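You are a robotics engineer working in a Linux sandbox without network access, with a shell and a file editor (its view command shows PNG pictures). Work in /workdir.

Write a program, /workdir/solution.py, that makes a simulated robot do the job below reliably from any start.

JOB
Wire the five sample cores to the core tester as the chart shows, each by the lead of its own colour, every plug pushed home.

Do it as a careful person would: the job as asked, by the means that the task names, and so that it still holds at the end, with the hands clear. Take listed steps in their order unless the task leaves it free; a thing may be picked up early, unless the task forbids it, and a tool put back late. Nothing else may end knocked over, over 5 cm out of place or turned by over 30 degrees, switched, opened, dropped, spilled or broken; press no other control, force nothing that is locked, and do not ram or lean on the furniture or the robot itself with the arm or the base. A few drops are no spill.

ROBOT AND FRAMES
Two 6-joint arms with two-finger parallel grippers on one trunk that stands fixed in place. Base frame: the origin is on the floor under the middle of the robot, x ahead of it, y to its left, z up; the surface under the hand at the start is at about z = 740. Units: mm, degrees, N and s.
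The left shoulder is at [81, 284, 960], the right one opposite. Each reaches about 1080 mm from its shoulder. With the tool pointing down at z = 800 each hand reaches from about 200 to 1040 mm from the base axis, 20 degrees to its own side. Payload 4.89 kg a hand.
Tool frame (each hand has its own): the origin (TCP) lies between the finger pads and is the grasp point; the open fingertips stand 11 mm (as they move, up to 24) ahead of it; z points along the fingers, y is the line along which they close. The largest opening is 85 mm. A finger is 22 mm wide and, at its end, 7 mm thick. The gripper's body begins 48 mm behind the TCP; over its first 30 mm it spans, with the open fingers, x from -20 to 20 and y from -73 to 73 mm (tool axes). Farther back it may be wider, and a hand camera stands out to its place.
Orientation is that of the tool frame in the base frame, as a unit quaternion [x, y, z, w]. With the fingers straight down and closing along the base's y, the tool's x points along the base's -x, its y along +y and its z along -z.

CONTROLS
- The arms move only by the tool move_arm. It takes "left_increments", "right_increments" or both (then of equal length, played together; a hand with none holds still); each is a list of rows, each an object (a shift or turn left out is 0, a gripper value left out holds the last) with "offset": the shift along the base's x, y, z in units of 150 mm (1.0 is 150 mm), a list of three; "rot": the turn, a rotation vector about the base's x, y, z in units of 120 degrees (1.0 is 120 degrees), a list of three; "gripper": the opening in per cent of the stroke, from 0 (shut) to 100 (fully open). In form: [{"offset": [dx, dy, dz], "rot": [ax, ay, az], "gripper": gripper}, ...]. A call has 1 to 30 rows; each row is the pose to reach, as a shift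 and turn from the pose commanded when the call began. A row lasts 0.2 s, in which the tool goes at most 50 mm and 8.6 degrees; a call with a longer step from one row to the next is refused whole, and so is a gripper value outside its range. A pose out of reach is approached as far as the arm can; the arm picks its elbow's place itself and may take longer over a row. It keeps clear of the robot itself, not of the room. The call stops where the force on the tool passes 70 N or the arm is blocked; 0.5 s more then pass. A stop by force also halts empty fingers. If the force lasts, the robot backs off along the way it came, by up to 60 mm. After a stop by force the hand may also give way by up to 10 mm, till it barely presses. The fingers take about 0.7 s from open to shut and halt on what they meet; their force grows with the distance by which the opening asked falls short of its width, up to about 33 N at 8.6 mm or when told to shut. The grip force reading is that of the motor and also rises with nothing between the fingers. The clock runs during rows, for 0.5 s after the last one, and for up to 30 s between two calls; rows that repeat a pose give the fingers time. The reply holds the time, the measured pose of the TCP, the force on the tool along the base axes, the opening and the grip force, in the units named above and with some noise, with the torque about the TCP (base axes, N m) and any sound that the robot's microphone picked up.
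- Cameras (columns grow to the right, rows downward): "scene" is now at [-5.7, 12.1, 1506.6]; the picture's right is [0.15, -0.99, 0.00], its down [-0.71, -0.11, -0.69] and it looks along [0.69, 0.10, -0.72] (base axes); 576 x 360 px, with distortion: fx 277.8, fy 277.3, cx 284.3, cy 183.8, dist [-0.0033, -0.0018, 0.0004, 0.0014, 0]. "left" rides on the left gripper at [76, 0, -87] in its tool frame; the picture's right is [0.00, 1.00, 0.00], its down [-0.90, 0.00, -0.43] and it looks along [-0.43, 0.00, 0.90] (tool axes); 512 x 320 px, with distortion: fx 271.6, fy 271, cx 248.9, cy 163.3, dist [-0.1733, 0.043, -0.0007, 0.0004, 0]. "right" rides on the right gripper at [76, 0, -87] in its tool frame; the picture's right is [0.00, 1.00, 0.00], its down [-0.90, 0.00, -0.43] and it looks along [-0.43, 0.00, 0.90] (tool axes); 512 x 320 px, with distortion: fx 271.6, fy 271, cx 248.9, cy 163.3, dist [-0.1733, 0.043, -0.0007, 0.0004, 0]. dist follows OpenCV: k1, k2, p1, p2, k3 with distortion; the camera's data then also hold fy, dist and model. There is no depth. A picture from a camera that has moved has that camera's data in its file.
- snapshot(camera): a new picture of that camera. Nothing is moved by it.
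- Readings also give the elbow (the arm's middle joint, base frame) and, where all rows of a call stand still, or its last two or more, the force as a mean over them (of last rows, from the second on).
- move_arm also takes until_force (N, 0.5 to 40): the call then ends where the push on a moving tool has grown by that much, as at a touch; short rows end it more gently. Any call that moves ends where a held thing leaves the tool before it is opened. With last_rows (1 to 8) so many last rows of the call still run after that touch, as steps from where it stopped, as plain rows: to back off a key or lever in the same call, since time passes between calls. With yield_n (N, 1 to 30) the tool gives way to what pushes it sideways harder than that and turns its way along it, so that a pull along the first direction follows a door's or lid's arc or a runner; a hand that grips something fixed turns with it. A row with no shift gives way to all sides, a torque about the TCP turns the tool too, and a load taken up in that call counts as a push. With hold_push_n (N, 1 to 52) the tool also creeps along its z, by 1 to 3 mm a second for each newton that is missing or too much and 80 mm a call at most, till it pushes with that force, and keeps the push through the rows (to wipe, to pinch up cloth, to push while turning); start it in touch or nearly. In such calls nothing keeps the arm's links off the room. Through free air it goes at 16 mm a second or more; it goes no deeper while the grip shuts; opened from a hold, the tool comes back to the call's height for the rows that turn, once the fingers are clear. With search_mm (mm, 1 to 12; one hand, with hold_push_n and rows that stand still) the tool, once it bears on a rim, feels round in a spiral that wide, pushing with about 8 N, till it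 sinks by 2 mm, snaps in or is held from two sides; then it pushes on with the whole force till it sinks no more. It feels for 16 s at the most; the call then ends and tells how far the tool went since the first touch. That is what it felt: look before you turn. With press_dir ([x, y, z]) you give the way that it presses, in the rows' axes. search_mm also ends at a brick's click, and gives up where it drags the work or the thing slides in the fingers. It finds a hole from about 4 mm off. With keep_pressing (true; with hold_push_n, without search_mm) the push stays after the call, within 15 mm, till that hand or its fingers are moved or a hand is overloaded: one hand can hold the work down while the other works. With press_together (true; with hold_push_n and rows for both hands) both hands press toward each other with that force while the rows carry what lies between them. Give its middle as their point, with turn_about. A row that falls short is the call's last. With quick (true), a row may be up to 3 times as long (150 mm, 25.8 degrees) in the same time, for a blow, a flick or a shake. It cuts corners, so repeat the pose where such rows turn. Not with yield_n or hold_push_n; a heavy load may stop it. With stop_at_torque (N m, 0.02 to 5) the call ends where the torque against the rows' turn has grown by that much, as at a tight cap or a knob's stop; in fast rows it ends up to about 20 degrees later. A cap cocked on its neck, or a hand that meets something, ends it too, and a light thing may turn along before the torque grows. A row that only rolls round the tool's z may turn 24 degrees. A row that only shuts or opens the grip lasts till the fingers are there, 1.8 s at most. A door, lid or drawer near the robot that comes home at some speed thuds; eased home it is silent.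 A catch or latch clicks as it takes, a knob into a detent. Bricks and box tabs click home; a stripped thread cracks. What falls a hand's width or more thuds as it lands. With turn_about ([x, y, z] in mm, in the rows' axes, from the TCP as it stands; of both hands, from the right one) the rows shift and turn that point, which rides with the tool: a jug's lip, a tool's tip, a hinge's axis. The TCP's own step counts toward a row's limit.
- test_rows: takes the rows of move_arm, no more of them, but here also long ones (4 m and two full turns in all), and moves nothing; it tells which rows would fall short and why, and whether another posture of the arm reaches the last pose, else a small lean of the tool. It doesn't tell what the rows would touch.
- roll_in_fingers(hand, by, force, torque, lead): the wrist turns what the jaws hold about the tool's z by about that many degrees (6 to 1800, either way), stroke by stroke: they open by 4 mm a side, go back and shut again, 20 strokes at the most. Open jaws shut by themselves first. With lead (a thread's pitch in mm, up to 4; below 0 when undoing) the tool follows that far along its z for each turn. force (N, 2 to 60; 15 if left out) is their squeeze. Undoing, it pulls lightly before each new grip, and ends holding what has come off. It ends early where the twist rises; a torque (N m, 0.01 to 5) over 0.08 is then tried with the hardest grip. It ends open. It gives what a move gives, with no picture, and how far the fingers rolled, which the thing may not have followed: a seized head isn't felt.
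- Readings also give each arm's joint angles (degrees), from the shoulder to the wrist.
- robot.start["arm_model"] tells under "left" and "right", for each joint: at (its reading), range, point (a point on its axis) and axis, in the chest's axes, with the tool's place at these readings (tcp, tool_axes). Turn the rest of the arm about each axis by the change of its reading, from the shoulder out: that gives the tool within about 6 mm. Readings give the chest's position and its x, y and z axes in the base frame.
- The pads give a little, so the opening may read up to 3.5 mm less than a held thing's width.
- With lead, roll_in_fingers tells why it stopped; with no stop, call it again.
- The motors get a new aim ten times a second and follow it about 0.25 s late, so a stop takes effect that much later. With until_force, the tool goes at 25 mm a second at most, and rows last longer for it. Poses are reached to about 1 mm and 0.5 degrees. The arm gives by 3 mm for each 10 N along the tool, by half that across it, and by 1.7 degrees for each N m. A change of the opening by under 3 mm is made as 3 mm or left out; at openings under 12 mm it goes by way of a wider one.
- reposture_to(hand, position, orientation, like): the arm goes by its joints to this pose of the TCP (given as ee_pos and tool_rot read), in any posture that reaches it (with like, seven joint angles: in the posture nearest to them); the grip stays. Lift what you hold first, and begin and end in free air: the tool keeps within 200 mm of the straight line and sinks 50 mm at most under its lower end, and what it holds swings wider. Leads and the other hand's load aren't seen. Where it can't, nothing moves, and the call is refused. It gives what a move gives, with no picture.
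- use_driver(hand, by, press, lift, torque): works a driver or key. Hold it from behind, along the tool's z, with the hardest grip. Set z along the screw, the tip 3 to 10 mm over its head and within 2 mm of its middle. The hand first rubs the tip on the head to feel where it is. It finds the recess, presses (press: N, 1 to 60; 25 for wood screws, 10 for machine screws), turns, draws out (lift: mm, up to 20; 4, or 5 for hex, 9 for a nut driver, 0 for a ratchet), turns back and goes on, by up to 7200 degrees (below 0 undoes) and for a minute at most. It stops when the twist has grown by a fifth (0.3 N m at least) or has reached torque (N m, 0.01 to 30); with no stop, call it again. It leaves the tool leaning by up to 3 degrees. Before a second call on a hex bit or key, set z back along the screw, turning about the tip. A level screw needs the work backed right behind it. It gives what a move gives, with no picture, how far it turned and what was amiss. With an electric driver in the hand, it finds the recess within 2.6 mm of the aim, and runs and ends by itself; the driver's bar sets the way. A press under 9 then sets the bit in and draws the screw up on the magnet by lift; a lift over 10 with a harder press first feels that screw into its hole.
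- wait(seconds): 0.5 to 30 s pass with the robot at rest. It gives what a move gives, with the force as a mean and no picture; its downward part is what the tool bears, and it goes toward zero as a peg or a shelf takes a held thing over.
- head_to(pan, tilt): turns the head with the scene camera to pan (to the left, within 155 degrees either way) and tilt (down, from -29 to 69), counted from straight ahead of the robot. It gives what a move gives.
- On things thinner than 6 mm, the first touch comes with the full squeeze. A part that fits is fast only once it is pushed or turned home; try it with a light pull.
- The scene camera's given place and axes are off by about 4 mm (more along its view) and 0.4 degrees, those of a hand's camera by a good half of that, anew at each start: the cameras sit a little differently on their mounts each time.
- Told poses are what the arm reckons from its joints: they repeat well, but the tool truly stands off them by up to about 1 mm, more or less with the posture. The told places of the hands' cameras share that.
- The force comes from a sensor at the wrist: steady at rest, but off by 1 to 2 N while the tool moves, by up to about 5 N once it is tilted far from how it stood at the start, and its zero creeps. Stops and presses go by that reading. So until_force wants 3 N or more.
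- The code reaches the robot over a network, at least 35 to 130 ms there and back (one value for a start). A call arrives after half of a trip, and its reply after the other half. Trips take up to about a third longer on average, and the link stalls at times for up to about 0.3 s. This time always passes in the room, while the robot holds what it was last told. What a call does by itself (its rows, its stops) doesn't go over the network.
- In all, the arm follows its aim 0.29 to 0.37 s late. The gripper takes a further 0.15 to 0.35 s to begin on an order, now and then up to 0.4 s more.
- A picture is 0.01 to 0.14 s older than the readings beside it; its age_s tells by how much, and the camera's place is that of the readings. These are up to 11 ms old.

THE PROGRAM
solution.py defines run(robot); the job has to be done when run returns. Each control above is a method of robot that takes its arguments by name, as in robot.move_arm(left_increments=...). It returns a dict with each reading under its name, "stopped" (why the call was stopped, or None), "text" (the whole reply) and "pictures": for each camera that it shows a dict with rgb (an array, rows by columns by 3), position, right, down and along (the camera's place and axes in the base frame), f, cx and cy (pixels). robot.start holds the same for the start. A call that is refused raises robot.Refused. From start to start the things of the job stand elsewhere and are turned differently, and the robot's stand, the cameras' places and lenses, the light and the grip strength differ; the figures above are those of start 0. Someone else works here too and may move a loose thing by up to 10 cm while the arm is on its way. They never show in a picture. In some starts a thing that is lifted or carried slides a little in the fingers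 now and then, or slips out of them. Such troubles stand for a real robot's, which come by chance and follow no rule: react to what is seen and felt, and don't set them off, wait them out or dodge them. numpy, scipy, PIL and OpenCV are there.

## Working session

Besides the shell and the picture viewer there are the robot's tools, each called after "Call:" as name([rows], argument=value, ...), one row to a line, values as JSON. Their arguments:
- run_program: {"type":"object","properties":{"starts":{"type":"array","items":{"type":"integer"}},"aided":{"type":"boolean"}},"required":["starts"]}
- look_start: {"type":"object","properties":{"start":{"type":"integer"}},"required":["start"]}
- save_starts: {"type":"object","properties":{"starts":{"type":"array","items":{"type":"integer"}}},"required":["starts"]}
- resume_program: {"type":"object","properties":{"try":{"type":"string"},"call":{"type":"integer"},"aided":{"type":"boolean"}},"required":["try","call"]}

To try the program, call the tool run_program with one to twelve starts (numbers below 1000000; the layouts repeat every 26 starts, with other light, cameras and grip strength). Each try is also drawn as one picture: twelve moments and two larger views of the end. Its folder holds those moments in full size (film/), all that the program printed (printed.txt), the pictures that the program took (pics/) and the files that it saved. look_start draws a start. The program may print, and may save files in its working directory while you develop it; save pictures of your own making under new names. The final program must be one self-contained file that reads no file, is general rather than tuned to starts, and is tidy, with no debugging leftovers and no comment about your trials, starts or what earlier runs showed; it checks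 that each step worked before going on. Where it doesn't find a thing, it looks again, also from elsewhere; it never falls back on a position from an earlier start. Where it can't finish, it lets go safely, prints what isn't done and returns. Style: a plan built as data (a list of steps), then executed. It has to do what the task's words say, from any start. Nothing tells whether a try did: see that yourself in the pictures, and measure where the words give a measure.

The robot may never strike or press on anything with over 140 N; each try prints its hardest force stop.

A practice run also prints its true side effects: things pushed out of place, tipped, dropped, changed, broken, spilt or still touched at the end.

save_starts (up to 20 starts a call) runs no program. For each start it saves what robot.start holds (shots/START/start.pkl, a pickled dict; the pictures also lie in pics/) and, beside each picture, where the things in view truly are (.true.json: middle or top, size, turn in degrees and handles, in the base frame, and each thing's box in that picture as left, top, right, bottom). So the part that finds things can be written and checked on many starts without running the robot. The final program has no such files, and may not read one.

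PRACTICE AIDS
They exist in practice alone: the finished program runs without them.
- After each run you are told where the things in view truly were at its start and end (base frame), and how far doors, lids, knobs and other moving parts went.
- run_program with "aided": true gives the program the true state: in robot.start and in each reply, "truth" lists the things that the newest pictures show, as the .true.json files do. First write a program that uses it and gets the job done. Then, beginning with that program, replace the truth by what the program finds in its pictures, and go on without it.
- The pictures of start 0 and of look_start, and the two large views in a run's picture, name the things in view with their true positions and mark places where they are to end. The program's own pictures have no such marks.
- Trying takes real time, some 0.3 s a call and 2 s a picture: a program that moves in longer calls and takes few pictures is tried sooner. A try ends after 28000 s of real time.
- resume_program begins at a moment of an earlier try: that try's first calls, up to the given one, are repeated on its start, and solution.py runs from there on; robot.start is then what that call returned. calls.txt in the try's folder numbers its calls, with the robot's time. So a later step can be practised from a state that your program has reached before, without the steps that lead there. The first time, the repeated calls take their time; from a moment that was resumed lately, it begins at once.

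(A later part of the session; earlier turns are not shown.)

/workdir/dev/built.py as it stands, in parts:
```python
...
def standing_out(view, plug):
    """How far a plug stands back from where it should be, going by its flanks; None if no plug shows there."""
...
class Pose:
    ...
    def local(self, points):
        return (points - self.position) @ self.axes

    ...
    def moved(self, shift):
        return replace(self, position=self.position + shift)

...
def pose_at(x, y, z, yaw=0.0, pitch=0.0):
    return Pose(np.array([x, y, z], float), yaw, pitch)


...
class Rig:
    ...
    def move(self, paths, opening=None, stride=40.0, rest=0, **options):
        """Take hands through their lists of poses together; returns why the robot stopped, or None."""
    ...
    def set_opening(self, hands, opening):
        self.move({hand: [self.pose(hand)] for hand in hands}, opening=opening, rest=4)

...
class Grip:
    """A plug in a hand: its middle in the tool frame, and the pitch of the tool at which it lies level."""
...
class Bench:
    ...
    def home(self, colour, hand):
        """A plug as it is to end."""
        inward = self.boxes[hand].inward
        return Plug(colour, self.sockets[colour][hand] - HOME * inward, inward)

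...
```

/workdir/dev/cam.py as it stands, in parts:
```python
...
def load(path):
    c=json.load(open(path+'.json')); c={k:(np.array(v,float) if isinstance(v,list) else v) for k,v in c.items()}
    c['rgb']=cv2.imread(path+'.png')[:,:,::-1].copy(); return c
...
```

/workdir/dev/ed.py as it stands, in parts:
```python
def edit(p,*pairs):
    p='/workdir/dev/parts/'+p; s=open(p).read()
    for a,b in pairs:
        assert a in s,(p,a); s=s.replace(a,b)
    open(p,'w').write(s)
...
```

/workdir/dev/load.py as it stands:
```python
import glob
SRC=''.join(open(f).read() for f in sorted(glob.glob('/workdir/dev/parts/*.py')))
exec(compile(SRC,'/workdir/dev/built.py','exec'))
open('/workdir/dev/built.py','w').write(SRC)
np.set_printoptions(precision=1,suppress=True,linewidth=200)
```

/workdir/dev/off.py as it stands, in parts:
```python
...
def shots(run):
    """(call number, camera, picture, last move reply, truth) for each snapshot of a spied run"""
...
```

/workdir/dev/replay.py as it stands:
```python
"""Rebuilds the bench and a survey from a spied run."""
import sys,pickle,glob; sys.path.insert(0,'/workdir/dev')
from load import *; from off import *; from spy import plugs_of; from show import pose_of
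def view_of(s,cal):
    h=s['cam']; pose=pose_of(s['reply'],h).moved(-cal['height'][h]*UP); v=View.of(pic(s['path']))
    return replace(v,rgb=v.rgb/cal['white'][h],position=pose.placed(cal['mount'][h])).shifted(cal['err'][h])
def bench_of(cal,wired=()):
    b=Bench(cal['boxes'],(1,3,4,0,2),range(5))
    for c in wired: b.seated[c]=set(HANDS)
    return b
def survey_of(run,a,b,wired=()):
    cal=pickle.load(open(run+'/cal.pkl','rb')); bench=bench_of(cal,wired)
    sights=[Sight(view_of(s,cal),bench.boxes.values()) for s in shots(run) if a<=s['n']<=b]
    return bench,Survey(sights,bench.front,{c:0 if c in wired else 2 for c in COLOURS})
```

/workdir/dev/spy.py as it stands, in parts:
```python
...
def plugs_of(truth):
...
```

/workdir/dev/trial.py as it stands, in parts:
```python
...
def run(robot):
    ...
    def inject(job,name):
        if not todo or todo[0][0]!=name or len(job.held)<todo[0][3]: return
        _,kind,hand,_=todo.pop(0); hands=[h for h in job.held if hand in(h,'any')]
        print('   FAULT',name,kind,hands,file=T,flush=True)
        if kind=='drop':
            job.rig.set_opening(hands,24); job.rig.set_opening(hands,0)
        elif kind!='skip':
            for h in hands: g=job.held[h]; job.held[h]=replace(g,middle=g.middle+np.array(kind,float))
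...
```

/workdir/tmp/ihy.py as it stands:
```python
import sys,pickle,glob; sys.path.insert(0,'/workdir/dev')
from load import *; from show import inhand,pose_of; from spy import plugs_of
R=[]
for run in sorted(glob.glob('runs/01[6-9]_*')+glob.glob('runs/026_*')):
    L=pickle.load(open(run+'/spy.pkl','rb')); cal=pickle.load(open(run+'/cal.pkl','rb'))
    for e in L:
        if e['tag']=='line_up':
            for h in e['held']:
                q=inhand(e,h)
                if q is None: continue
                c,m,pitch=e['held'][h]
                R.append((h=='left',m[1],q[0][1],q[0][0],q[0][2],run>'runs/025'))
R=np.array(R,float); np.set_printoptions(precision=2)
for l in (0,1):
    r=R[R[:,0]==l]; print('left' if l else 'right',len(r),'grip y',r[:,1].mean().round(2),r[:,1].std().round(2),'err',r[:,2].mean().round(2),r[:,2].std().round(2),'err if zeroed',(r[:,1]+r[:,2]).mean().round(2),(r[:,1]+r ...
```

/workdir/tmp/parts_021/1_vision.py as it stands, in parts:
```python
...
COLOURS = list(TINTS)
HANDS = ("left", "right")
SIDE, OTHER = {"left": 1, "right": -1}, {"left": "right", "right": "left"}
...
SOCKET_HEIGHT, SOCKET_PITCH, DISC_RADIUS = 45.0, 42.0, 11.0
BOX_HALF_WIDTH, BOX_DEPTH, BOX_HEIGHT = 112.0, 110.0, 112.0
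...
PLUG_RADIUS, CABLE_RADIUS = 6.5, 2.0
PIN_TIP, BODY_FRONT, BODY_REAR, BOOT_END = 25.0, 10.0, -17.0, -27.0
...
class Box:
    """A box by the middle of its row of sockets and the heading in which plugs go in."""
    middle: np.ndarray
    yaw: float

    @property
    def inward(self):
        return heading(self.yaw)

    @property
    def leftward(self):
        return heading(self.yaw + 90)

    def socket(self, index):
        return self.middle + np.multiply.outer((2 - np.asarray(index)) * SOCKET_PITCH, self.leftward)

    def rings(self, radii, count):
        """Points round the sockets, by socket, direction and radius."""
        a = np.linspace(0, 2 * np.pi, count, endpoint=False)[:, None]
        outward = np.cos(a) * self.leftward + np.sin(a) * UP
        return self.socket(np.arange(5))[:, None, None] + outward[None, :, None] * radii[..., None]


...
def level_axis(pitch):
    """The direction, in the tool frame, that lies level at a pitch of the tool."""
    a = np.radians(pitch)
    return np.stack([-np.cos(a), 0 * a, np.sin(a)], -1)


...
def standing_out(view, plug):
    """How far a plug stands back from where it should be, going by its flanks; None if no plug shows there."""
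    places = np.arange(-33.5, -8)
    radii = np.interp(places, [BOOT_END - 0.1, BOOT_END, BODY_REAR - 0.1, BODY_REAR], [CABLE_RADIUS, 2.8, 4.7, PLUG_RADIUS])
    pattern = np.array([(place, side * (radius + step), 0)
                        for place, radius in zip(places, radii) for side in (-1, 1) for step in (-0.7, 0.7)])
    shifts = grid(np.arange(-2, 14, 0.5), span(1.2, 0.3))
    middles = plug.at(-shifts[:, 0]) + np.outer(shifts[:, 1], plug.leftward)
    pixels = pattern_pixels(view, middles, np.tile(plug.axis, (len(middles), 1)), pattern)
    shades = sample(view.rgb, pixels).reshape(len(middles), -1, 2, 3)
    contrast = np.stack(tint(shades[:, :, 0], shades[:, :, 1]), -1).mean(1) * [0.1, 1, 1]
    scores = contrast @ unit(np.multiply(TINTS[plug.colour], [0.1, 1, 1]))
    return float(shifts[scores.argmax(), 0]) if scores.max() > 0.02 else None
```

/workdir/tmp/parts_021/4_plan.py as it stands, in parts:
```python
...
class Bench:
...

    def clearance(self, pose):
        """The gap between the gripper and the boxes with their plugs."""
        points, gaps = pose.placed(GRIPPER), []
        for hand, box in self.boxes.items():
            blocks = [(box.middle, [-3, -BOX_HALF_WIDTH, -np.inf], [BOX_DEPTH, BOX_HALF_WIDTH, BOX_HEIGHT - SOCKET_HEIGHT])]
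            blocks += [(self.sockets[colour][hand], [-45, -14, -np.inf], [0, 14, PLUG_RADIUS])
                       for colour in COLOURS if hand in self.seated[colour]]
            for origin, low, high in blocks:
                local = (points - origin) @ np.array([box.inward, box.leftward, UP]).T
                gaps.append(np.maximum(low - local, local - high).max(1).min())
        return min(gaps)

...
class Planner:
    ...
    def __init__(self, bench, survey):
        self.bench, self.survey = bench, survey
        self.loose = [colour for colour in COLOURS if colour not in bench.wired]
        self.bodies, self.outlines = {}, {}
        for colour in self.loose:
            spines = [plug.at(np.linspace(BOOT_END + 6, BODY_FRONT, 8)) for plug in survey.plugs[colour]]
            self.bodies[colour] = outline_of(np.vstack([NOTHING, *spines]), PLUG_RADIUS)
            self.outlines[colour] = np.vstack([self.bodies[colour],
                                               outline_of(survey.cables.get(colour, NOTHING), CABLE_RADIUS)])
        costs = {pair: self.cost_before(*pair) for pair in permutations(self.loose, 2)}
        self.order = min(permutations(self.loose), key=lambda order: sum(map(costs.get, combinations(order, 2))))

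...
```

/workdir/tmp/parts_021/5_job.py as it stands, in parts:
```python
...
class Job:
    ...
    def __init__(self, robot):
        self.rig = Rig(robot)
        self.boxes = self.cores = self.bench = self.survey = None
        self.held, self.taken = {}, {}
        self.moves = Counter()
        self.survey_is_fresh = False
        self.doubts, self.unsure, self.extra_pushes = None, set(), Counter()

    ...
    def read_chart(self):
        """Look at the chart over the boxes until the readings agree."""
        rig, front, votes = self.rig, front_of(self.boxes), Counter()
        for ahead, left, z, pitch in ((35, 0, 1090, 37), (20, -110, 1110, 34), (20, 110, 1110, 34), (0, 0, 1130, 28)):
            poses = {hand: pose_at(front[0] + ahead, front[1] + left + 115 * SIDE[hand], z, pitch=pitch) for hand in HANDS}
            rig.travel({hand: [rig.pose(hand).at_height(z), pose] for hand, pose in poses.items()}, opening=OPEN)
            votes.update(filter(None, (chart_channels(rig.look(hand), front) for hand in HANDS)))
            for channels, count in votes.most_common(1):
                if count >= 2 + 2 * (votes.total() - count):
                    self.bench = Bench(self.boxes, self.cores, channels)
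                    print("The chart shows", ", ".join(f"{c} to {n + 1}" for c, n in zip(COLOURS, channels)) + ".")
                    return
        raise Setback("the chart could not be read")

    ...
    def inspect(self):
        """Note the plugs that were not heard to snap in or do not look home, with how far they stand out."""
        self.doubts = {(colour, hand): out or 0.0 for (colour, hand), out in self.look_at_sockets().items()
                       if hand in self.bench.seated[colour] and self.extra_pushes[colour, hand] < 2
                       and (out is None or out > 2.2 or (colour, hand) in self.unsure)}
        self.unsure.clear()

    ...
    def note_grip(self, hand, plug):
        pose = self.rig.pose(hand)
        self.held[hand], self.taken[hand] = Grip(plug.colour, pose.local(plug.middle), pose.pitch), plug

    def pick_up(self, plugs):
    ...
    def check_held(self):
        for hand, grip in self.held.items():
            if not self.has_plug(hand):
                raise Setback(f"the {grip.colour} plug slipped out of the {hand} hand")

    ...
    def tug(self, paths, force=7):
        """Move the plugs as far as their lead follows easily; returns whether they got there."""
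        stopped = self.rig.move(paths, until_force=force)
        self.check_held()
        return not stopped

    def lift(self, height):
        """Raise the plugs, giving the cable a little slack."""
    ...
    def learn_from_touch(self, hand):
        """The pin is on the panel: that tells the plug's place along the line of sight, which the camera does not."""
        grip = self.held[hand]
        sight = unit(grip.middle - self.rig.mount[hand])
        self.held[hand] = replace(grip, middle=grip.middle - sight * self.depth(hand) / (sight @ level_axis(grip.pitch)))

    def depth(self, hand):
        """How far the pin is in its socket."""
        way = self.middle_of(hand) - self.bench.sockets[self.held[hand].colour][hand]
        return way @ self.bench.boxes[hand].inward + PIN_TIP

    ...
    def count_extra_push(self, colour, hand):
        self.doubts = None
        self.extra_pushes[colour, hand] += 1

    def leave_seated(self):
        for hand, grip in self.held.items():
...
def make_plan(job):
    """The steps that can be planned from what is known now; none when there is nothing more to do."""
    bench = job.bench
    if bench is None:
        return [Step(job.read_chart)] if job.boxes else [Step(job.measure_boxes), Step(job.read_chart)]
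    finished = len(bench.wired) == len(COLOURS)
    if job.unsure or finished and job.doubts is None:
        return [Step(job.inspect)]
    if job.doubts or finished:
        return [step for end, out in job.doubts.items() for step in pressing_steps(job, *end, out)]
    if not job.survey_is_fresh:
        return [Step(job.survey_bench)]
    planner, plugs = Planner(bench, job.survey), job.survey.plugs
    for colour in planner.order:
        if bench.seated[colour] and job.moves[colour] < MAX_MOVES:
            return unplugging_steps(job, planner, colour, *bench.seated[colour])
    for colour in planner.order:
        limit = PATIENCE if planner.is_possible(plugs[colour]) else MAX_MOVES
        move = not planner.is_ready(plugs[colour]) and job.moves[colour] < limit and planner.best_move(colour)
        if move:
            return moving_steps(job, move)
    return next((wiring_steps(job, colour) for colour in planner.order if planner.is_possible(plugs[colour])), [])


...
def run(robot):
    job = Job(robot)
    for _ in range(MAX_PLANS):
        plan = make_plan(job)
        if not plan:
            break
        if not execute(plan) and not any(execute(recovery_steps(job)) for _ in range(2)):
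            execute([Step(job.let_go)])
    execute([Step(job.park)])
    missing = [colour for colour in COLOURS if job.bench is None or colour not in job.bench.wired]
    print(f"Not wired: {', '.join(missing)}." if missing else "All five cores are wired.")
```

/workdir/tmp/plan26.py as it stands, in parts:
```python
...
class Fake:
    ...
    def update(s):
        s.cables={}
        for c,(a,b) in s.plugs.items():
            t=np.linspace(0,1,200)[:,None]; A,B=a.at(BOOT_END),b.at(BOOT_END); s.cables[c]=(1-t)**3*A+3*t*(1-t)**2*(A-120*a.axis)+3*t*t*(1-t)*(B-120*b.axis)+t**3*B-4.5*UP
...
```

```bash
cd /workdir; sed -i 's/^R=np.array(R,float);/R=np.array(R,float); print("outliers",(np.abs(R[:,2:5]).max(1)>5).sum()); R=R[np.abs(R[:,2:5]).max(1)<=5];/' tmp/ihy.py; python tmp/ihy.py
cat > tmp/insp.py <<'E'
import sys; sys.path.insert(0,'/workdir/dev')
from replay import *
from collections import defaultdict
R=defaultdict(list)
for run in sorted(glob.glob('runs/01[6-9]_*')+glob.glob('runs/02[6-9]_*')+glob.glob('runs/03*')):
    try: cal=pickle.load(open(run+'/cal.pkl','rb'))
    except OSError: continue
    bench=bench_of(cal)
    for s in shots(run):
        if 'inspect' not in s['tag'] and 'look_at' not in s['tag']: continue
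        h=s['cam']; box=bench.boxes[h]; T=[t for t in plugs_of(s['truth']) if t[1][2]>780]
        v=view_of(s,cal)
        for c in COLOURS:
            p=bench.home(c,h)
            t=[t for t in T if np.linalg.norm(t[1]-p.middle)<9]
            kind='empty' if not t else 'home' if t[0][1][0]>862.5 else 'out'
            o=standing_out(v,p); R[kind,c,h].append(o)
            if kind=='home' and (o is None or o>2) or kind=='out' or kind=='empty' and o is not None: print(run,s['n'],c,h,kind,o,t and t[0][1])
for k in sorted(R):
    x=np.array([a for a in R[k] if a is not None]); print(k,len(R[k]),'none',len(R[k])-len(x),*(np.percentile(x,[0,10,50,90,100]).round(1) if len(x) else []))
E
python tmp/insp.py
```

```text
outliers 12
right 210 grip y -0.15 0.38 err 0.05 0.57 err if zeroed -0.09 0.44 corr -0.64 x -0.61 0.85 z 1.09 0.66
left 208 grip y 0.09 0.37 err 0.03 0.67 err if zeroed 0.12 0.51 corr -0.66 x -0.7 0.87 z 1.12 0.76
runs/016_start8 197 blue left empty 12.5 []
runs/017_start16 102 black left out 4.5 [858. 153. 785.]
runs/018_start199 59 black left out 5.0 [857. 203. 784.]
runs/018_start308 255 brown right out 3.5 [860.   9. 785.]
runs/019_start13 168 brown left out 6.5 [857. 237. 784.]
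runs/019_start13 212 grey right home 2.5 [863. -75. 785.]
runs/019_start199 59 black left out 5.0 [856. 203. 784.]
runs/026_start2060 236 grey right home 2.5 [863. -75. 785.]
runs/026_start2060 247 grey right home 3.0 [863. -75. 785.]
('empty', 'black', 'left') 1 none 1
('empty', 'black', 'right') 1 none 1
('empty', 'blue', 'left') 6 none 5 12.5 12.5 12.5 12.5 12.5
('empty', 'blue', 'right') 6 none 6
('empty', 'brown', 'left') 10 none 10
('empty', 'brown', 'right') 10 none 10
('empty', 'green', 'left') 9 none 9
('empty', 'green', 'right') 9 none 9
('empty', 'grey', 'left') 4 none 4
('empty', 'grey', 'right') 4 none 4
('home', 'black', 'left') 49 none 0 -2.0 -1.5 -0.5 0.1 0.5
('home', 'black', 'right') 52 none 0 -2.0 -1.5 -0.5 0.0 0.5
('home', 'blue', 'left') 47 none 0 -2.0 -2.0 -1.5 -0.5 0.0
('home', 'blue', 'right') 47 none 0 -1.0 -1.0 0.0 0.0 1.0
('home', 'brown', 'left') 42 none 0 -0.5 -0.4 0.0 1.0 1.5
('home', 'brown', 'right') 42 none 0 -1.5 -1.5 -0.5 0.5 0.5
('home', 'green', 'left') 44 none 0 -0.5 0.0 0.5 1.0 1.0
('home', 'green', 'right') 44 none 0 -2.0 -1.5 -1.0 -0.5 0.0
('home', 'grey', 'left') 49 none 0 -1.0 -0.5 0.0 0.6 2.0
('home', 'grey', 'right') 49 none 0 -0.5 0.0 1.0 2.0 3.0
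('out', 'black', 'left') 3 none 0 4.5 4.6 5.0 5.0 5.0
('out', 'brown', 'left') 1 none 0 6.5 6.5 6.5 6.5 6.5
('out', 'brown', 'right') 1 none 0 3.5 3.5 3.5 3.5 3.5
```

```bash
cd /workdir; python - <<'E'
import sys; sys.path.insert(0,'dev')
from ed import edit
edit('5_job.py',("""        pose = self.rig.pose(hand)
        self.held[hand], self.taken[hand] = Grip(plug.colour, pose.local(plug.middle), pose.pitch), plug
""","""        \"\"\"Note how a plug sits in the fingers, which have centred it between them.\"\"\"
        pose = self.rig.pose(hand)
        self.held[hand], self.taken[hand] = Grip(plug.colour, pose.local(plug.middle) * [1, 0, 1], pose.pitch), plug
"""))
E
for s in 2067 2071 2004 2053; do head -1 runs/026_start$s/trace.txt; done
cat > dev/faults.json <<'E'
{"526":[["feel_for_socket","drop","any",2]],"528":[["push_home","drop","any",2]]}
E
python -c "import sys;sys.path.insert(0,'dev');import load"; awk 'length>120{print FILENAME":"FNR": "length}' dev/parts/*.py
```

```text
key 526
key 528
key 524
key 607
dev/parts/1_vision.py:557: 124
dev/parts/4_plan.py:121: 124
dev/parts/5_job.py:62: 123
dev/parts/5_job.py:349: 121
```

Call:
run_program(starts=[2067,2071], aided=true)

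```text
start 2067: the program ran to its end; ended at 561 s after 262 calls; force stops 0; side effects: none; picture: runs/027_start2067/film.png
truly, at the start (base frame, mm): grey test lead middle [683.0, -59.0, 742.0]; test plug middle [657.0, 198.0, 746.0], turned 54.0 degrees; test plug middle [710.0, -315.0, 746.0], turned 9.0 degrees; green test lead middle [655.0, 36.0, 743.0]; test plug middle [619.0, 291.0, 746.0], turned 9.0 degrees; test plug middle [689.0, -220.0, 746.0], turned -172.0 degrees; brown test lead middle [713.0, 74.0, 743.0]; test plug middle [680.0, 330.0, 746.0], turned 8.0 degrees; test plug middle [745.0, -182.0, 746.0], turned -173.0 degrees; blue test lead middle [839.0, 117.0, 742.0]; test plug middle [834.0, 374.0, 746.0], turned 124.0 degrees; test plug middle [844.0, -141.0, 746.0], turned 4.0 degrees; black test lead middle [781.0, 10.0, 743.0]; test plug middle [757.0, 267.0, 746.0], turned 6.0 degrees; test plug middle [803.0, -247.0, 746.0], turned -175.0 degrees
truly, at the end (base frame, mm): grey test lead middle [733.0, 13.0, 760.0]; test plug middle [863.0, 111.0, 785.0], turned -42.0 degrees; test plug middle [863.0, -75.0, 785.0], turned 103.0 degrees; green test lead middle [762.0, 16.0, 769.0]; test plug middle [863.0, 195.0, 785.0], turned -42.0 degrees; test plug middle [863.0, -159.0, 785.0], turned 91.0 degrees; brown test lead middle [737.0, 119.0, 760.0]; test plug middle [863.0, 237.0, 785.0], turned 33.0 degrees; test plug middle [863.0, 9.0, 785.0], turned 98.0 degrees; blue test lead middle [785.0, 80.0, 758.0]; test plug middle [863.0, 279.0, 785.0], turned 64.0 degrees; test plug middle [863.0, -117.0, 785.0], turned 94.0 degrees; black test lead middle [736.0, 52.0, 759.0]; test plug middle [863.0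, -33.0, 785.0], turned -89.0 degrees; test plug middle [863.0, 153.0, 785.0], turned -91.0 degrees
The chart shows brown to 1, black to 2, grey to 3, blue to 4, green to 5.
feel_for_socket: the black plug slipped out of the right hand
All five cores are wired.

start 2071: the program ran to its end; ended at 494 s after 250 calls; force stops 0; side effects: none; picture: runs/027_start2071/film.png
truly, at the start (base frame, mm): grey test lead middle [669.0, 137.0, 743.0]; test plug middle [670.0, 391.0, 746.0], turned 5.0 degrees; test plug middle [667.0, -114.0, 746.0], turned -167.0 degrees; green test lead middle [708.0, 121.0, 743.0]; test plug middle [705.0, 379.0, 746.0], turned 1.0 degrees; test plug middle [709.0, -137.0, 746.0], turned 180.0 degrees; brown test lead middle [684.0, 12.0, 744.0]; test plug middle [635.0, 263.0, 746.0], turned 8.0 degrees; test plug middle [700.0, -244.0, 746.0], turned -178.0 degrees; blue test lead middle [821.0, 167.0, 743.0]; test plug middle [859.0, 416.0, 746.0], turned -1.0 degrees; test plug middle [821.0, -73.0, 747.0], turned -143.0 degrees; black test lead middle [795.0, -46.0, 743.0]; test plug middle [796.0, 201.0, 747.0], turned -148.0 degrees; test plug middle [768.0, -297.0, 747.0], turned 4.0 degrees
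truly, at the end (base frame, mm): grey test lead middle [733.0, 63.0, 761.0]; test plug middle [863.0, 161.0, 785.0], turned -89.0 degrees; test plug middle [863.0, -25.0, 785.0], turned 106.0 degrees; green test lead middle [761.0, 67.0, 770.0]; test plug middle [863.0, 245.0, 785.0], turned -87.0 degrees; test plug middle [863.0, -109.0, 785.0], turned -104.0 degrees; brown test lead middle [737.0, 168.0, 761.0]; test plug middle [863.0, 287.0, 785.0], turned 72.0 degrees; test plug middle [863.0, 59.0, 785.0], turned 101.0 degrees; blue test lead middle [780.0, 131.0, 765.0]; test plug middle [863.0, 329.0, 785.0], turned -89.0 degrees; test plug middle [863.0, -67.0, 785.0], turned -91.0 degrees; black test lead middle [741.0, 94.0, 759.0]; test plug middle [863.0, 203.0, 785.0], turned 88.0 degrees; test plug middle [862.0, 17.0, 785.0], turned 94.0 degrees
The chart shows brown to 1, black to 2, grey to 3, blue to 4, green to 5.
pick_up: the blue plug has something in the way beside it
All five cores are wired.
```

```bash
cd /workdir; python dev/summ.py runs/027_start*; grep -v '^    ' runs/027_start2067/trace.txt | cut -c1-150 | sed -n 1,32p; echo; cut -c1-200 runs/027_start2071/trace.txt | sed -n '10,24p;$p' ; tail -12 runs/027_start2071/trace.txt | cut -c1-200
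```

```text
== runs/027_start2067 t=561 calls 262 drags 1 | All five cores are wired.
   #54 t=85 feel_for_socket right SETBACK the black plug slipped out of the right hand
       doubts {}
   width 53 feel_for_socket left 23.5
   width 53 feel_for_socket right 23.5
   slide 53 feel_for_socket right black [ 3.9 -7.8 35.6  0. ]
   width 54 feel_for_socket right 0.0
   width 55 feel_for_socket right 0.0
   slide 55 feel_for_socket right black [19.7 -0.2 -2.2 -0. ]
== runs/027_start2071 t=494 calls 250 drags 2 | All five cores are wired.
   #83 t=137 pick_up {'left': ('blue', arra SETBACK the blue plug has something in the way beside it
       doubts {}
   width 56 push_home left 24.4
   width 56 push_home right 24.4
   stop 74 drag_to stopped in row 3 (right hand): the force on the tool changed by as muc
key 526
#0 t=0 measure_boxes
#23 t=18 read_chart
#26 t=21 survey_bench
#32 t=34 pick_up {'left': ('black', array([754., 267.]), 95), 'right': ('black', array([ 802., -246.]), -86)}
#41 t=51 lift 40
#42 t=53 draw_clear
#44 t=68 measure_grips
#50 t=74 line_up
#51 t=77 feel_for_socket left
   FAULT feel_for_socket drop ['left', 'right']
#54 t=85 feel_for_socket right
   SETBACK the black plug slipped out of the right hand
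#55 t=89 take_empty_hands_away
#58 t=96 back_off
#59 t=99 lay_afresh left [722. -20.]
#64 t=141 put_down
#67 t=148 survey_bench
#73 t=155 pick_up {'left': ('grey', array([655., 196.]), 95)}
#78 t=169 lift 25
#79 t=170 drag_to left [606. 177.]
#80 t=173 put_down
#83 t=179 survey_bench
#89 t=186 pick_up {'left': ('blue', array([832., 374.]), 91), 'right': ('blue', array([ 843., -141.]), -89)}
#103 t=213 lift 40
#104 t=214 draw_clear
#106 t=226 measure_grips
#112 t=232 line_up
#113 t=235 feel_for_socket left
#114 t=238 feel_for_socket right
#115 t=242 push_home left
#117 t=246 push_home right

    grips {'left': ([-11.7, 0.0, 21.3], 5), 'right': ([-9.0, 0.0, 19.5], 2)}
#50 t=76 line_up
#51 t=78 feel_for_socket left
#52 t=82 feel_for_socket right
#53 t=86 push_home left
   FAULT push_home drop ['left', 'right']
#57 t=94 push_home right
#59 t=99 leave_seated
#61 t=102 survey_bench
    {'brown': [([636, 265], 0.95), ([702, -246], 0.95)], 'grey': [([668, -116], 0.9), ([672, 392], 0.9)], 'blue': [([871, 421], 0.97), ([756, 18], 0.9)], 'green': [([710, -139], 0.99), ([706, 380], 0.
#67 t=107 pick_up {'right': ('blue', array([756.,  18.]), -46)}
#72 t=120 lift 25
#73 t=121 drag_to right [ 775. -124.]
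#74 t=124 put_down
#77 t=131 survey_bench
#249 t=491 park
#229 t=441 draw_clear
#231 t=460 measure_grips
    grips {'left': ([-8.3, 0.0, 20.7], 6), 'right': ([-8.0, 0.0, 20.9], 6)}
#237 t=466 line_up
#238 t=469 feel_for_socket left
#239 t=472 feel_for_socket right
#240 t=476 push_home left
#242 t=480 push_home right
#244 t=484 leave_seated
#246 t=489 inspect
    doubts {}
#249 t=491 park
```

```bash
cd /workdir; cat dev/spy.py; python - <<'E'
import sys,pickle; sys.path.insert(0,'/workdir/dev')
from load import *; from spy import plugs_of
L=pickle.load(open('runs/027_start2071/spy.pkl','rb')); prev=None
for e in L:
    T=[t for t in plugs_of(e['reply'].get('truth')) if t[0]=='black' and t[1][1]<60 and t[1][0]>840]
    if T:
        cur=(T[0][1].tolist(),T[0][3])
        if cur!=prev: print(e['n'],e['tag'],cur,[l for l in e['reply']['text'].splitlines() if l.startswith('heard')])
        prev=cur
E
python dev/show.py runs/027_start2071 51 76 | cut -c1-230
```

```text
"""Practice only: records every call with the truth."""
import pickle, time, numpy as np
class Spy:
    def __init__(s,robot):
        s._r=robot; s.log=[]; s.start=robot.start; s.Refused=robot.Refused; s.n=0; s.truth=robot.start.get('truth'); s.last=robot.start
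    def __getattr__(s,name):
        f=getattr(s._r,name)
        def call(**kw):
            r=f(**kw); s.n+=1
            e={k:v for k,v in r.items() if k!='pictures'}
            if 'truth' in r: s.truth=r['truth']
            if name!='snapshot': s.last=r
            job=s.__dict__.get('job'); s.log.append(dict(n=s.n,name=name,kw=kw,reply=e,notes=[],tag='/'.join(s.__dict__.get('stack',[])),held={h:(g.colour,g.middle,g.pitch) for h,g in job.held.items()} if job else {}))
            return r
        return call
    def note(s,*a,**k):
        s.log[-1]['notes'].append((a,k))
    def plugs(s):
        return plugs_of(s.truth)
    def save(s): pickle.dump(s.log,open('spy.pkl','wb'))
def plugs_of(truth):
    out=[]
    if not truth: return out
    if isinstance(truth,dict): truth=truth['things']
    lead=None
    for x in truth:
        if x['name'].endswith('test lead'): lead=x
        elif x['name']=='test plug' and lead:
            P=np.array(x['centre'],float); e=np.array(min(lead['corners'],key=lambda q:np.linalg.norm(q-P)),float)
            out.append((lead['name'].split()[0],P,float(np.degrees(np.arctan2(*(P-e)[1::-1]))),x['tilt']))
    return out
53 feel_for_socket ([857.0, 17.0, 784.0], 92) []
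58 push_home ([863.0, 17.0, 784.0], 91) ['heard: snap']
59 push_home ([863.0, 17.0, 784.0], 92) []
71 pick_up/close_on ([863.0, 17.0, 784.0], 91) []
72 pick_up/close_on ([863.0, 17.0, 785.0], 91) []
74 drag_to ([863.0, 15.0, 785.0], 90) []
76 put_down/let_go/withdraw ([862.0, 17.0, 785.0], 90) []
96 pick_up/close_on ([862.0, 16.0, 784.0], 92) []
98 let_go/withdraw ([862.0, 17.0, 785.0], 91) []
108 pick_up/close_on ([862.0, 16.0, 784.0], 93) []
109 pick_up/close_on ([862.0, 16.0, 784.0], 94) []
110 lift ([862.0, 17.0, 785.0], 91) []
132 draw_clear ([862.0, 17.0, 785.0], 90) []
51 line_up | l [825.5 202.7 804.2] [0 5 0] F[0 0 0] w12.9 ih[-2.  0.3 2. ] t90 | r [830.  17.5 802.3] [0 2 0] F[0 0 0] w12.9 ih[-1.6 0.5 1. ] t92 
52 feel_for_socket | l [844.6 203.8 803.2] [-1 5 0] F[-3 -1 -1] w12.9 ih[-2.2 -0.7 2. ] t90 
53 feel_for_socket | r [847.9 17.1 802.3] [0 2 0] F[-5 -2 1] w12.9 ih[-0.6 0.  0.9] t92 
54 push_home | l [851.9 203.4 803.6] [0 4 0] F[-24  3  3] w12.9 ih[-2.2 -0.4 1.7] t89  heard: snap
55 push_home | l [851.7 203.5 803.2] [-1 5 0] F[-4 0 -3] w12.9 ih[-2.3 -0.4 2. ] t90 
56 push_home | l [851.7 203.4 803.3] [-1 5 0] F[0 0 0] w24.4 ih[-2.3 -0.3 1.9] t90 | r [848.  17. 802.3] [0 2 0] F[0 0 0] w24.4 ih[-0.7 0.1 0.9] t92 
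57 push_home | l [851.7 203.4 803.3] [0 5 0] F[0 0 0] w12.9 ih[-2.3 -0.4 1.9] t90 | r [848.  16.9 802.3] [0 2 0] F[ 0 -1 0] w12.9 ih[-0.7 0.2 0.9] t92 
58 push_home | r [854.7 17.2 802.8] [0 1 0] F[-26 -6  4] w12.9 ih[-1. -0.  0.6] t91  heard: snap
59 push_home | r [854.3 17.1 802.3] [0 2 0] F[-3 -1 0] w12.9 ih[-1. -0.  0.9] t92 
60 withdraw | l [851.7 203.4 803.3] [0 5 0] F[0 0 0] w22.4 | r [855.5 17.4 802.3] [0 2 0] F[0 0 0] w22.4 
61 withdraw | l [846.9 203.2 899.2] [0 6 0] F[0 0 0] w22.4 | r [854.1 17.4 897.7] [0 2 0] F[0 0 0] w22.4 
62 survey_bench | l [853.8 340. 948.7] [ 0 -8 0] F[0 0 0] w22.4 | r [ 853.3 -120.1 948.5] [ 0 -8 0] F[0 0 0] w22.4 
63 survey_bench snapshot {'camera': 'left'}
64 survey_bench snapshot {'camera': 'right'}
65 survey_bench | l [699.4 340.5 948.1] [ 0 -8 0] F[0 0 1] w22.4 | r [ 699. -120.3 947.6] [ 0 -8 0] F[0 0 0] w22.4 
66 survey_bench snapshot {'camera': 'left'}
67 survey_bench snapshot {'camera': 'right'}
68 hover | l [624.5 649.5 979.3] [0 0 0] F[0 0 0] w22.4 | r [759.2 13.7 824.1] [-46  6  0] F[1 0 0] w22.4 
69 pick_up/locate snapshot {'camera': 'right'}
70 pick_up | r [747.7 26.2 821.8] [-45  2  0] F[0 0 0] w22.4 
71 close_on | r [748.9 23.2 766.2] [-46  2  0] F[0 0 0] w22.4 
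72 close_on | r [748.9 24.4 767.5] [-46  2  0] F[0 0 0] w12.9 
73 lift | r [745.5 28.2 791.4] [-46  2  0] F[1 0 0] w12.9 ih[-0.1 0.4 2.4] t91 
74 drag_to | r [759.1 -23.1 792.8] [-63  2  0] F[4 3 0] w12.9 ih[-1.1 0.2 3. ] t91 stopped in row 3 (right hand): the force on the tool changed by as much as was a
75 put_down | r [759.1 -22.5 769.8] [-63  2  0] F[6 4 2] w12.9 ih[-0.2 0.9 2.9] t91 
76 withdraw | r [761.9 -21.8 771.5] [-63  2  0] F[0 0 0] w21.4 
```

```bash
cd /workdir; python - <<'E'
import sys; sys.path.insert(0,'dev')
from ed import edit
edit('5_job.py',
("self.doubts, self.unsure, self.extra_pushes = None, set(), Counter()","self.doubts, self.extra_pushes = None, Counter()\n        self.unsure, self.strained = set(), set()"),
('''        """Note the plugs that were not heard to snap in or do not look home, with how far they stand out."""
''','''        """Note the plugs that need another push, with how far they stand out.

        These do not look home, or were not heard to snap in, or, at the end, may have been pulled by another lead.
        """
        suspects = self.unsure if self.bench.loose else self.unsure | self.strained
'''),
("(colour, hand) in self.unsure)}","(colour, hand) in suspects)}"),
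("""        stopped = self.rig.move(paths, until_force=force)
        self.check_held()
""","""        stopped = self.rig.move(paths, until_force=force)
        if stopped:
            self.strained.update((colour, hand) for colour in COLOURS for hand in self.bench.seated[colour])
        self.check_held()
"""),
("""        self.extra_pushes[colour, hand] += 1
""","""        self.extra_pushes[colour, hand] += 1
        self.strained.discard((colour, hand))
"""),
("    finished = len(bench.wired) == len(COLOURS)\n","    finished = not bench.loose\n"),
("""    missing = [colour for colour in COLOURS if job.bench is None or colour not in job.bench.wired]
""","""    missing = job.bench.loose if job.bench else COLOURS
"""),
("""            poses = {hand: pose_at(front[0] + ahead, front[1] + left + 115 * SIDE[hand], z, pitch=pitch) for hand in HANDS}
""","""            x, y, _ = front + [ahead, left, 0]
            poses = {hand: pose_at(x, y + 115 * SIDE[hand], z, pitch=pitch) for hand in HANDS}
"""),
("""        self.held[hand] = replace(grip, middle=grip.middle - sight * self.depth(hand) / (sight @ level_axis(grip.pitch)))
""","""        excess = self.depth(hand) / (sight @ level_axis(grip.pitch))
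        self.held[hand] = replace(grip, middle=grip.middle - excess * sight)
"""))
edit('4_plan.py',
("""    def clearance(self, pose):""","""    @property
    def loose(self):
        return [colour for colour in COLOURS if colour not in self.wired]

    def clearance(self, pose):"""),
("""        self.bench, self.survey = bench, survey
        self.loose = [colour for colour in COLOURS if colour not in bench.wired]
""","""        self.bench, self.survey, self.loose = bench, survey, bench.loose
"""),
("""            blocks = [(box.middle, [-3, -BOX_HALF_WIDTH, -np.inf], [BOX_DEPTH, BOX_HALF_WIDTH, BOX_HEIGHT - SOCKET_HEIGHT])]
""","""            blocks = [(box.middle, [-3, -BOX_HALF_WIDTH, -np.inf],
                       [BOX_DEPTH, BOX_HALF_WIDTH, BOX_HEIGHT - SOCKET_HEIGHT])]
"""))
edit('1_vision.py',
("""    radii = np.interp(places, [BOOT_END - 0.1, BOOT_END, BODY_REAR - 0.1, BODY_REAR], [CABLE_RADIUS, 2.8, 4.7, PLUG_RADIUS])
""","""    radii = np.interp(places, [BOOT_END - 0.1, BOOT_END, BODY_REAR - 0.1, BODY_REAR],
                      [CABLE_RADIUS, 2.8, 4.7, PLUG_RADIUS])
"""))
s=open('dev/trial.py').read()
s=s.replace("""        elif kind!='skip':""","""        elif kind in('pull','pullknown'):
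            job.rig.move({h:[job.rig.pose(h).moved(np.array([-40.,0,0]))] for h in hands},stride=3); job.rig.set_opening(hands,24)
            if kind=='pullknown':
                for h in hands: del job.held[h]
        elif kind=='strain':
            job.strained.update((c,h) for c in L.COLOURS for h in job.bench.seated[c])
        elif kind!='skip':""")
open('dev/trial.py','w').write(s)
E
cat > dev/faults.json <<'E'
{"526":[["push_home","skip","any",2],["push_home","pull","right",2]],
 "607":[["push_home","skip","any",2],["push_home","skip","any",2],["push_home","skip","any",2],["push_home","pullknown","left",2]],
 "524":[["leave_seated","skip","any",0],["leave_seated","skip","any",0],["leave_seated","skip","any",0],["leave_seated","skip","any",0],["leave_seated","strain","any",0]]}
E
python -c "import sys;sys.path.insert(0,'dev');import load"; awk 'length>120{print FILENAME":"FNR": "length}' dev/parts/*.py
```

```text
(no output)
```

Call:
run_program(starts=[2067,2053,2004], aided=true)

```text
start 2067: the program ran to its end; ended at 674 s after 305 calls; force stops 0; side effects: none; picture: runs/028_start2067/film.png
truly, at the start (base frame, mm): grey test lead middle [683.0, -59.0, 742.0]; test plug middle [657.0, 198.0, 746.0], turned 54.0 degrees; test plug middle [710.0, -315.0, 746.0], turned 9.0 degrees; green test lead middle [655.0, 36.0, 743.0]; test plug middle [619.0, 291.0, 746.0], turned 9.0 degrees; test plug middle [689.0, -220.0, 746.0], turned -172.0 degrees; brown test lead middle [713.0, 74.0, 743.0]; test plug middle [680.0, 330.0, 746.0], turned 8.0 degrees; test plug middle [745.0, -182.0, 746.0], turned -173.0 degrees; blue test lead middle [839.0, 117.0, 742.0]; test plug middle [834.0, 374.0, 746.0], turned 124.0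 degrees; test plug middle [844.0, -141.0, 746.0], turned 4.0 degrees; black test lead middle [781.0, 10.0, 743.0]; test plug middle [757.0, 267.0, 746.0], turned 6.0 degrees; test plug middle [803.0, -247.0, 746.0], turned -175.0 degrees
truly, at the end (base frame, mm): grey test lead middle [733.0, 11.0, 758.0]; test plug middle [863.0, -75.0, 785.0], turned 90.0 degrees; test plug middle [863.0, 111.0, 785.0], turned 90.0 degrees; green test lead middle [762.0, 17.0, 765.0]; test plug middle [863.0, 195.0, 785.0], turned 32.0 degrees; test plug middle [863.0, -159.0, 785.0], turned 105.0 degrees; brown test lead middle [738.0, 119.0, 758.0]; test plug middle [863.0, 237.0, 785.0], turned -70.0 degrees; test plug middle [863.0, 9.0, 785.0], turned -112.0 degrees; blue test lead middle [786.0, 80.0, 757.0]; test plug middle [863.0, 279.0, 785.0], turned -30.0 degrees; test plug middle [863.0, -117.0, 785.0], turned 94.0 degrees; black test lead middle [733.0, 55.0, 762.0]; test plug middle [863.0, -33.0, 785.0], turned -90.0 degrees; test plug middle [863.0, 153.0, 785.0], turned -97.0 degrees
The chart shows brown to 1, black to 2, grey to 3, blue to 4, green to 5.
pick_up: the grey plug has something in the way beside it
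pick_up: the grey plug is not where it was seen
take_seated: the black plug is not held alone: the fingers shut to 0 mm
All five cores are wired.

start 2053: the program ran to its end; ended at 547 s after 289 calls; force stops 0; side effects: ct blue lead core on the floor; ct blue lead channel on the floor; picture: runs/028_start2053/film.png
truly, at the start (base frame, mm): grey test lead middle [666.0, 86.0, 742.0]; test plug middle [660.0, 344.0, 746.0], turned 124.0 degrees; test plug middle [672.0, -171.0, 746.0], turned 4.0 degrees; green test lead middle [699.0, 31.0, 743.0]; test plug middle [692.0, 289.0, 746.0], turned 2.0 degrees; test plug middle [705.0, -227.0, 746.0], turned -179.0 degrees; brown test lead middle [740.0, 74.0, 743.0]; test plug middle [739.0, 332.0, 746.0], turned 1.0 degrees; test plug middle [739.0, -184.0, 746.0], turned 179.0 degrees; blue test lead middle [815.0, 165.0, 742.0]; test plug middle [786.0, 421.0, 746.0], turned 62.0 degrees; test plug middle [844.0, -92.0, 746.0], turned 9.0 degrees; black test lead middle [797.0, -42.0, 743.0]; test plug middle [802.0, 216.0, 746.0], turned -1.0 degrees; test plug middle [789.0, -300.0, 746.0], turned 178.0 degrees
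truly, at the end (base frame, mm): grey test lead middle [734.0, 13.0, 761.0]; test plug middle [863.0, 111.0, 785.0], turned -19.0 degrees; test plug middle [863.0, -75.0, 785.0], turned -99.0 degrees; green test lead middle [761.0, 17.0, 769.0]; test plug middle [863.0, 195.0, 785.0], turned -74.0 degrees; test plug middle [863.0, -159.0, 785.0], turned -121.0 degrees; brown test lead middle [737.0, 118.0, 761.0]; test plug middle [863.0, 237.0, 785.0], turned 71.0 degrees; test plug middle [863.0, 9.0, 785.0], turned 94.0 degrees; blue test lead middle [592.0, 201.0, 4.0]; black test lead middle [734.0, 53.0, 759.0]; test plug middle [863.0, 153.0, 785.0], turned -88.0 degrees; test plug middle [863.0, -33.0, 785.0], turned -94.0 degrees
The chart shows brown to 1, black to 2, grey to 3, blue to 4, green to 5.
Not wired: blue.

start 2004: the program ran to its end; ended at 616 s after 293 calls; force stops 0; side effects: none; picture: runs/028_start2004/film.png
truly, at the start (base frame, mm): grey test lead middle [631.0, 107.0, 742.0]; test plug middle [652.0, 364.0, 746.0], turned 118.0 degrees; test plug middle [609.0, -150.0, 746.0], turned -2.0 degrees; green test lead middle [672.0, 148.0, 743.0]; test plug middle [697.0, 405.0, 746.0], turned -5.0 degrees; test plug middle [645.0, -109.0, 746.0], turned 174.0 degrees; brown test lead middle [694.0, 76.0, 743.0]; test plug middle [725.0, 332.0, 746.0], turned -7.0 degrees; test plug middle [660.0, -180.0, 746.0], turned 172.0 degrees; blue test lead middle [852.0, 139.0, 742.0]; test plug middle [860.0, 397.0, 746.0], turned 121.0 degrees; test plug middle [844.0, -119.0, 746.0], turned 1.0 degrees; black test lead middle [767.0, 103.0, 743.0]; test plug middle [820.0, 355.0, 746.0], turned -12.0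 degrees; test plug middle [712.0, -149.0, 746.0], turned 167.0 degrees
truly, at the end (base frame, mm): grey test lead middle [733.0, 64.0, 761.0]; test plug middle [863.0, 161.0, 785.0], turned 39.0 degrees; test plug middle [863.0, -25.0, 785.0], turned 137.0 degrees; green test lead middle [761.0, 67.0, 769.0]; test plug middle [863.0, 245.0, 785.0], turned 25.0 degrees; test plug middle [863.0, -108.0, 785.0], turned -165.0 degrees; brown test lead middle [737.0, 169.0, 761.0]; test plug middle [863.0, 287.0, 785.0], turned -84.0 degrees; test plug middle [863.0, 59.0, 785.0], turned -102.0 degrees; blue test lead middle [780.0, 132.0, 769.0]; test plug middle [863.0, 329.0, 785.0], turned 87.0 degrees; test plug middle [863.0, -66.0, 784.0], turned 93.0 degrees; black test lead middle [735.0, 104.0, 756.0]; test plug middle [863.0, 203.0, 784.0], turned 79.0 degrees; test plug middle [863.0, 17.0, 784.0], turned -133.0 degrees
The chart shows brown to 1, black to 2, grey to 3, blue to 4, green to 5.
All five cores are wired.
```

```bash
cd /workdir; cut -c1-230 runs/028_start2053/trace.txt | sed -n 14,60p; python dev/summ.py runs/028_start*
```

```text
#58 t=95 push_home left
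   FAULT push_home skip ['left', 'right']
#60 t=99 push_home right
   FAULT push_home skip ['left', 'right']
#62 t=104 leave_seated
#64 t=108 survey_bench
    {'brown': [([738, 334], 0.97), ([738, -185], 0.96)], 'grey': [([670, -173], 0.96), ([659, 346], 0.94)], 'blue': [([785, 423], 0.99), ([844, -92], 0.98)], 'green': [([690, 291], 0.97), ([703, -228], 0.96)]}
#70 t=112 pick_up {'left': ('blue', array([785., 423.]), 96), 'right': ('blue', array([844., -92.]), -83)}
#84 t=138 lift 40
#85 t=139 draw_clear
#87 t=162 measure_grips
    grips {'left': ([-8.7, 0.0, 21.0], 6), 'right': ([-9.5, 0.0, 22.6], 6)}
#93 t=168 line_up
#94 t=171 feel_for_socket left
#95 t=175 feel_for_socket right
#96 t=178 push_home left
   FAULT push_home skip ['left', 'right']
#98 t=183 push_home right
   FAULT push_home pullknown ['left']
#102 t=193 leave_seated
#104 t=196 survey_bench
    {'brown': [([740, 333], 0.96), ([739, -185], 0.96)], 'grey': [([671, -173], 0.97), ([659, 347], 0.97)], 'blue': [([823, 283], 0.98)], 'green': [([691, 291], 0.98), ([705, -228], 0.98)]}
#110 t=200 take_seated blue right 0.0
#113 t=210 back_off
#114 t=212 lift 60
#115 t=214 lay_afresh right [627. 260.]
#120 t=252 put_down
#123 t=258 survey_bench
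    {'brown': [([740, 329], 0.97), ([740, -184], 0.97)], 'grey': [([659, 345], 0.97), ([669, -172], 0.96)], 'green': [([692, 291], 0.98), ([704, -228], 0.97)]}
#144 t=280 pick_up {'left': ('brown', array([740., 329.]), 82), 'right': ('brown', array([ 740., -184.]), -86)}
#153 t=297 lift 40
#154 t=298 draw_clear
#156 t=321 measure_grips
    grips {'left': ([-8.9, 0.0, 21.0], 6), 'right': ([-8.3, 0.0, 20.9], 6)}
#162 t=328 line_up
#163 t=330 feel_for_socket left
#164 t=334 feel_for_socket right
#165 t=337 push_home left
#167 t=342 push_home right
#169 t=346 leave_seated
#171 t=351 survey_bench
    {'grey': [([661, 344], 0.96), ([670, -171], 0.96)], 'green': [([692, 291], 0.98), ([705, -226], 0.97)]}
#192 t=370 pick_up {'left': ('grey', array([661., 344.]), 88), 'right': ('grey', array([ 670., -171.]), -80)}
#201 t=387 lift 40
#202 t=388 draw_clear
#204 t=410 measure_grips
    grips {'left': ([-8.4, 0.0, 21.0], 6), 'right': ([-8.7, 0.0, 20.9], 6)}
== runs/028_start2004 t=616 calls 293 drags 0 | All five cores are wired.
       doubts {('brown', 'left'): -0.5, ('brown', 'right'): 0.0, ('black', 'left'): -2.0, ('black', 'right'): 0.0, ('grey', 'left'): -0.5, ('grey', 'right'): 1.0, ('blue', 'left'): -1.5, ('blue', 'right'
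       doubts {}
   slide 222 push_home right brown [ 3.5 -0.1 -1.2  1.6]
   slide 230 push_home left black [ 2.6 -0.  -1.   1.6]
   slide 238 push_home right black [ 5.4 -0.2 -1.5  1.3]
   slide 246 push_home left grey [ 4.2  0.1 -1.5  1.5]
   slide 254 push_home right grey [ 5.8  0.1 -1.5  1.5]
   slide 262 push_home left blue [ 4.  -0.1 -1.6  1.7]
   slide 270 push_home right blue [ 5.6  0.1 -1.9  0.3]
   slide 278 push_home left green [ 4.7 -0.  -1.2  1.5]
   slide 286 push_home right green [ 4.8 -0.  -1.6  1.6]
== runs/028_start2053 t=547 calls 289 drags 0 | Not wired: blue.
   width 102 push_home left 24.5
   slide 102 push_home left blue [ 5.4  2.1 38.6 -1. ]
== runs/028_start2067 t=674 calls 305 drags 0 | All five cores are wired.
   #105 t=197 pick_up {'left': ('grey', arr SETBACK the grey plug has something in the way beside it
   #117 t=216 pick_up {'left': ('grey', arr SETBACK the grey plug is not where it was seen
       doubts {('black', 'right'): 0.0}
   #244 t=514 take_seated black right 0.0 SETBACK the black plug is not held alone: the fingers shut to 0 mm
       doubts {}
   width 59 push_home right 24.4
   slide 59 push_home right black [ 2.9 -6.1 37.8 -2. ]
```

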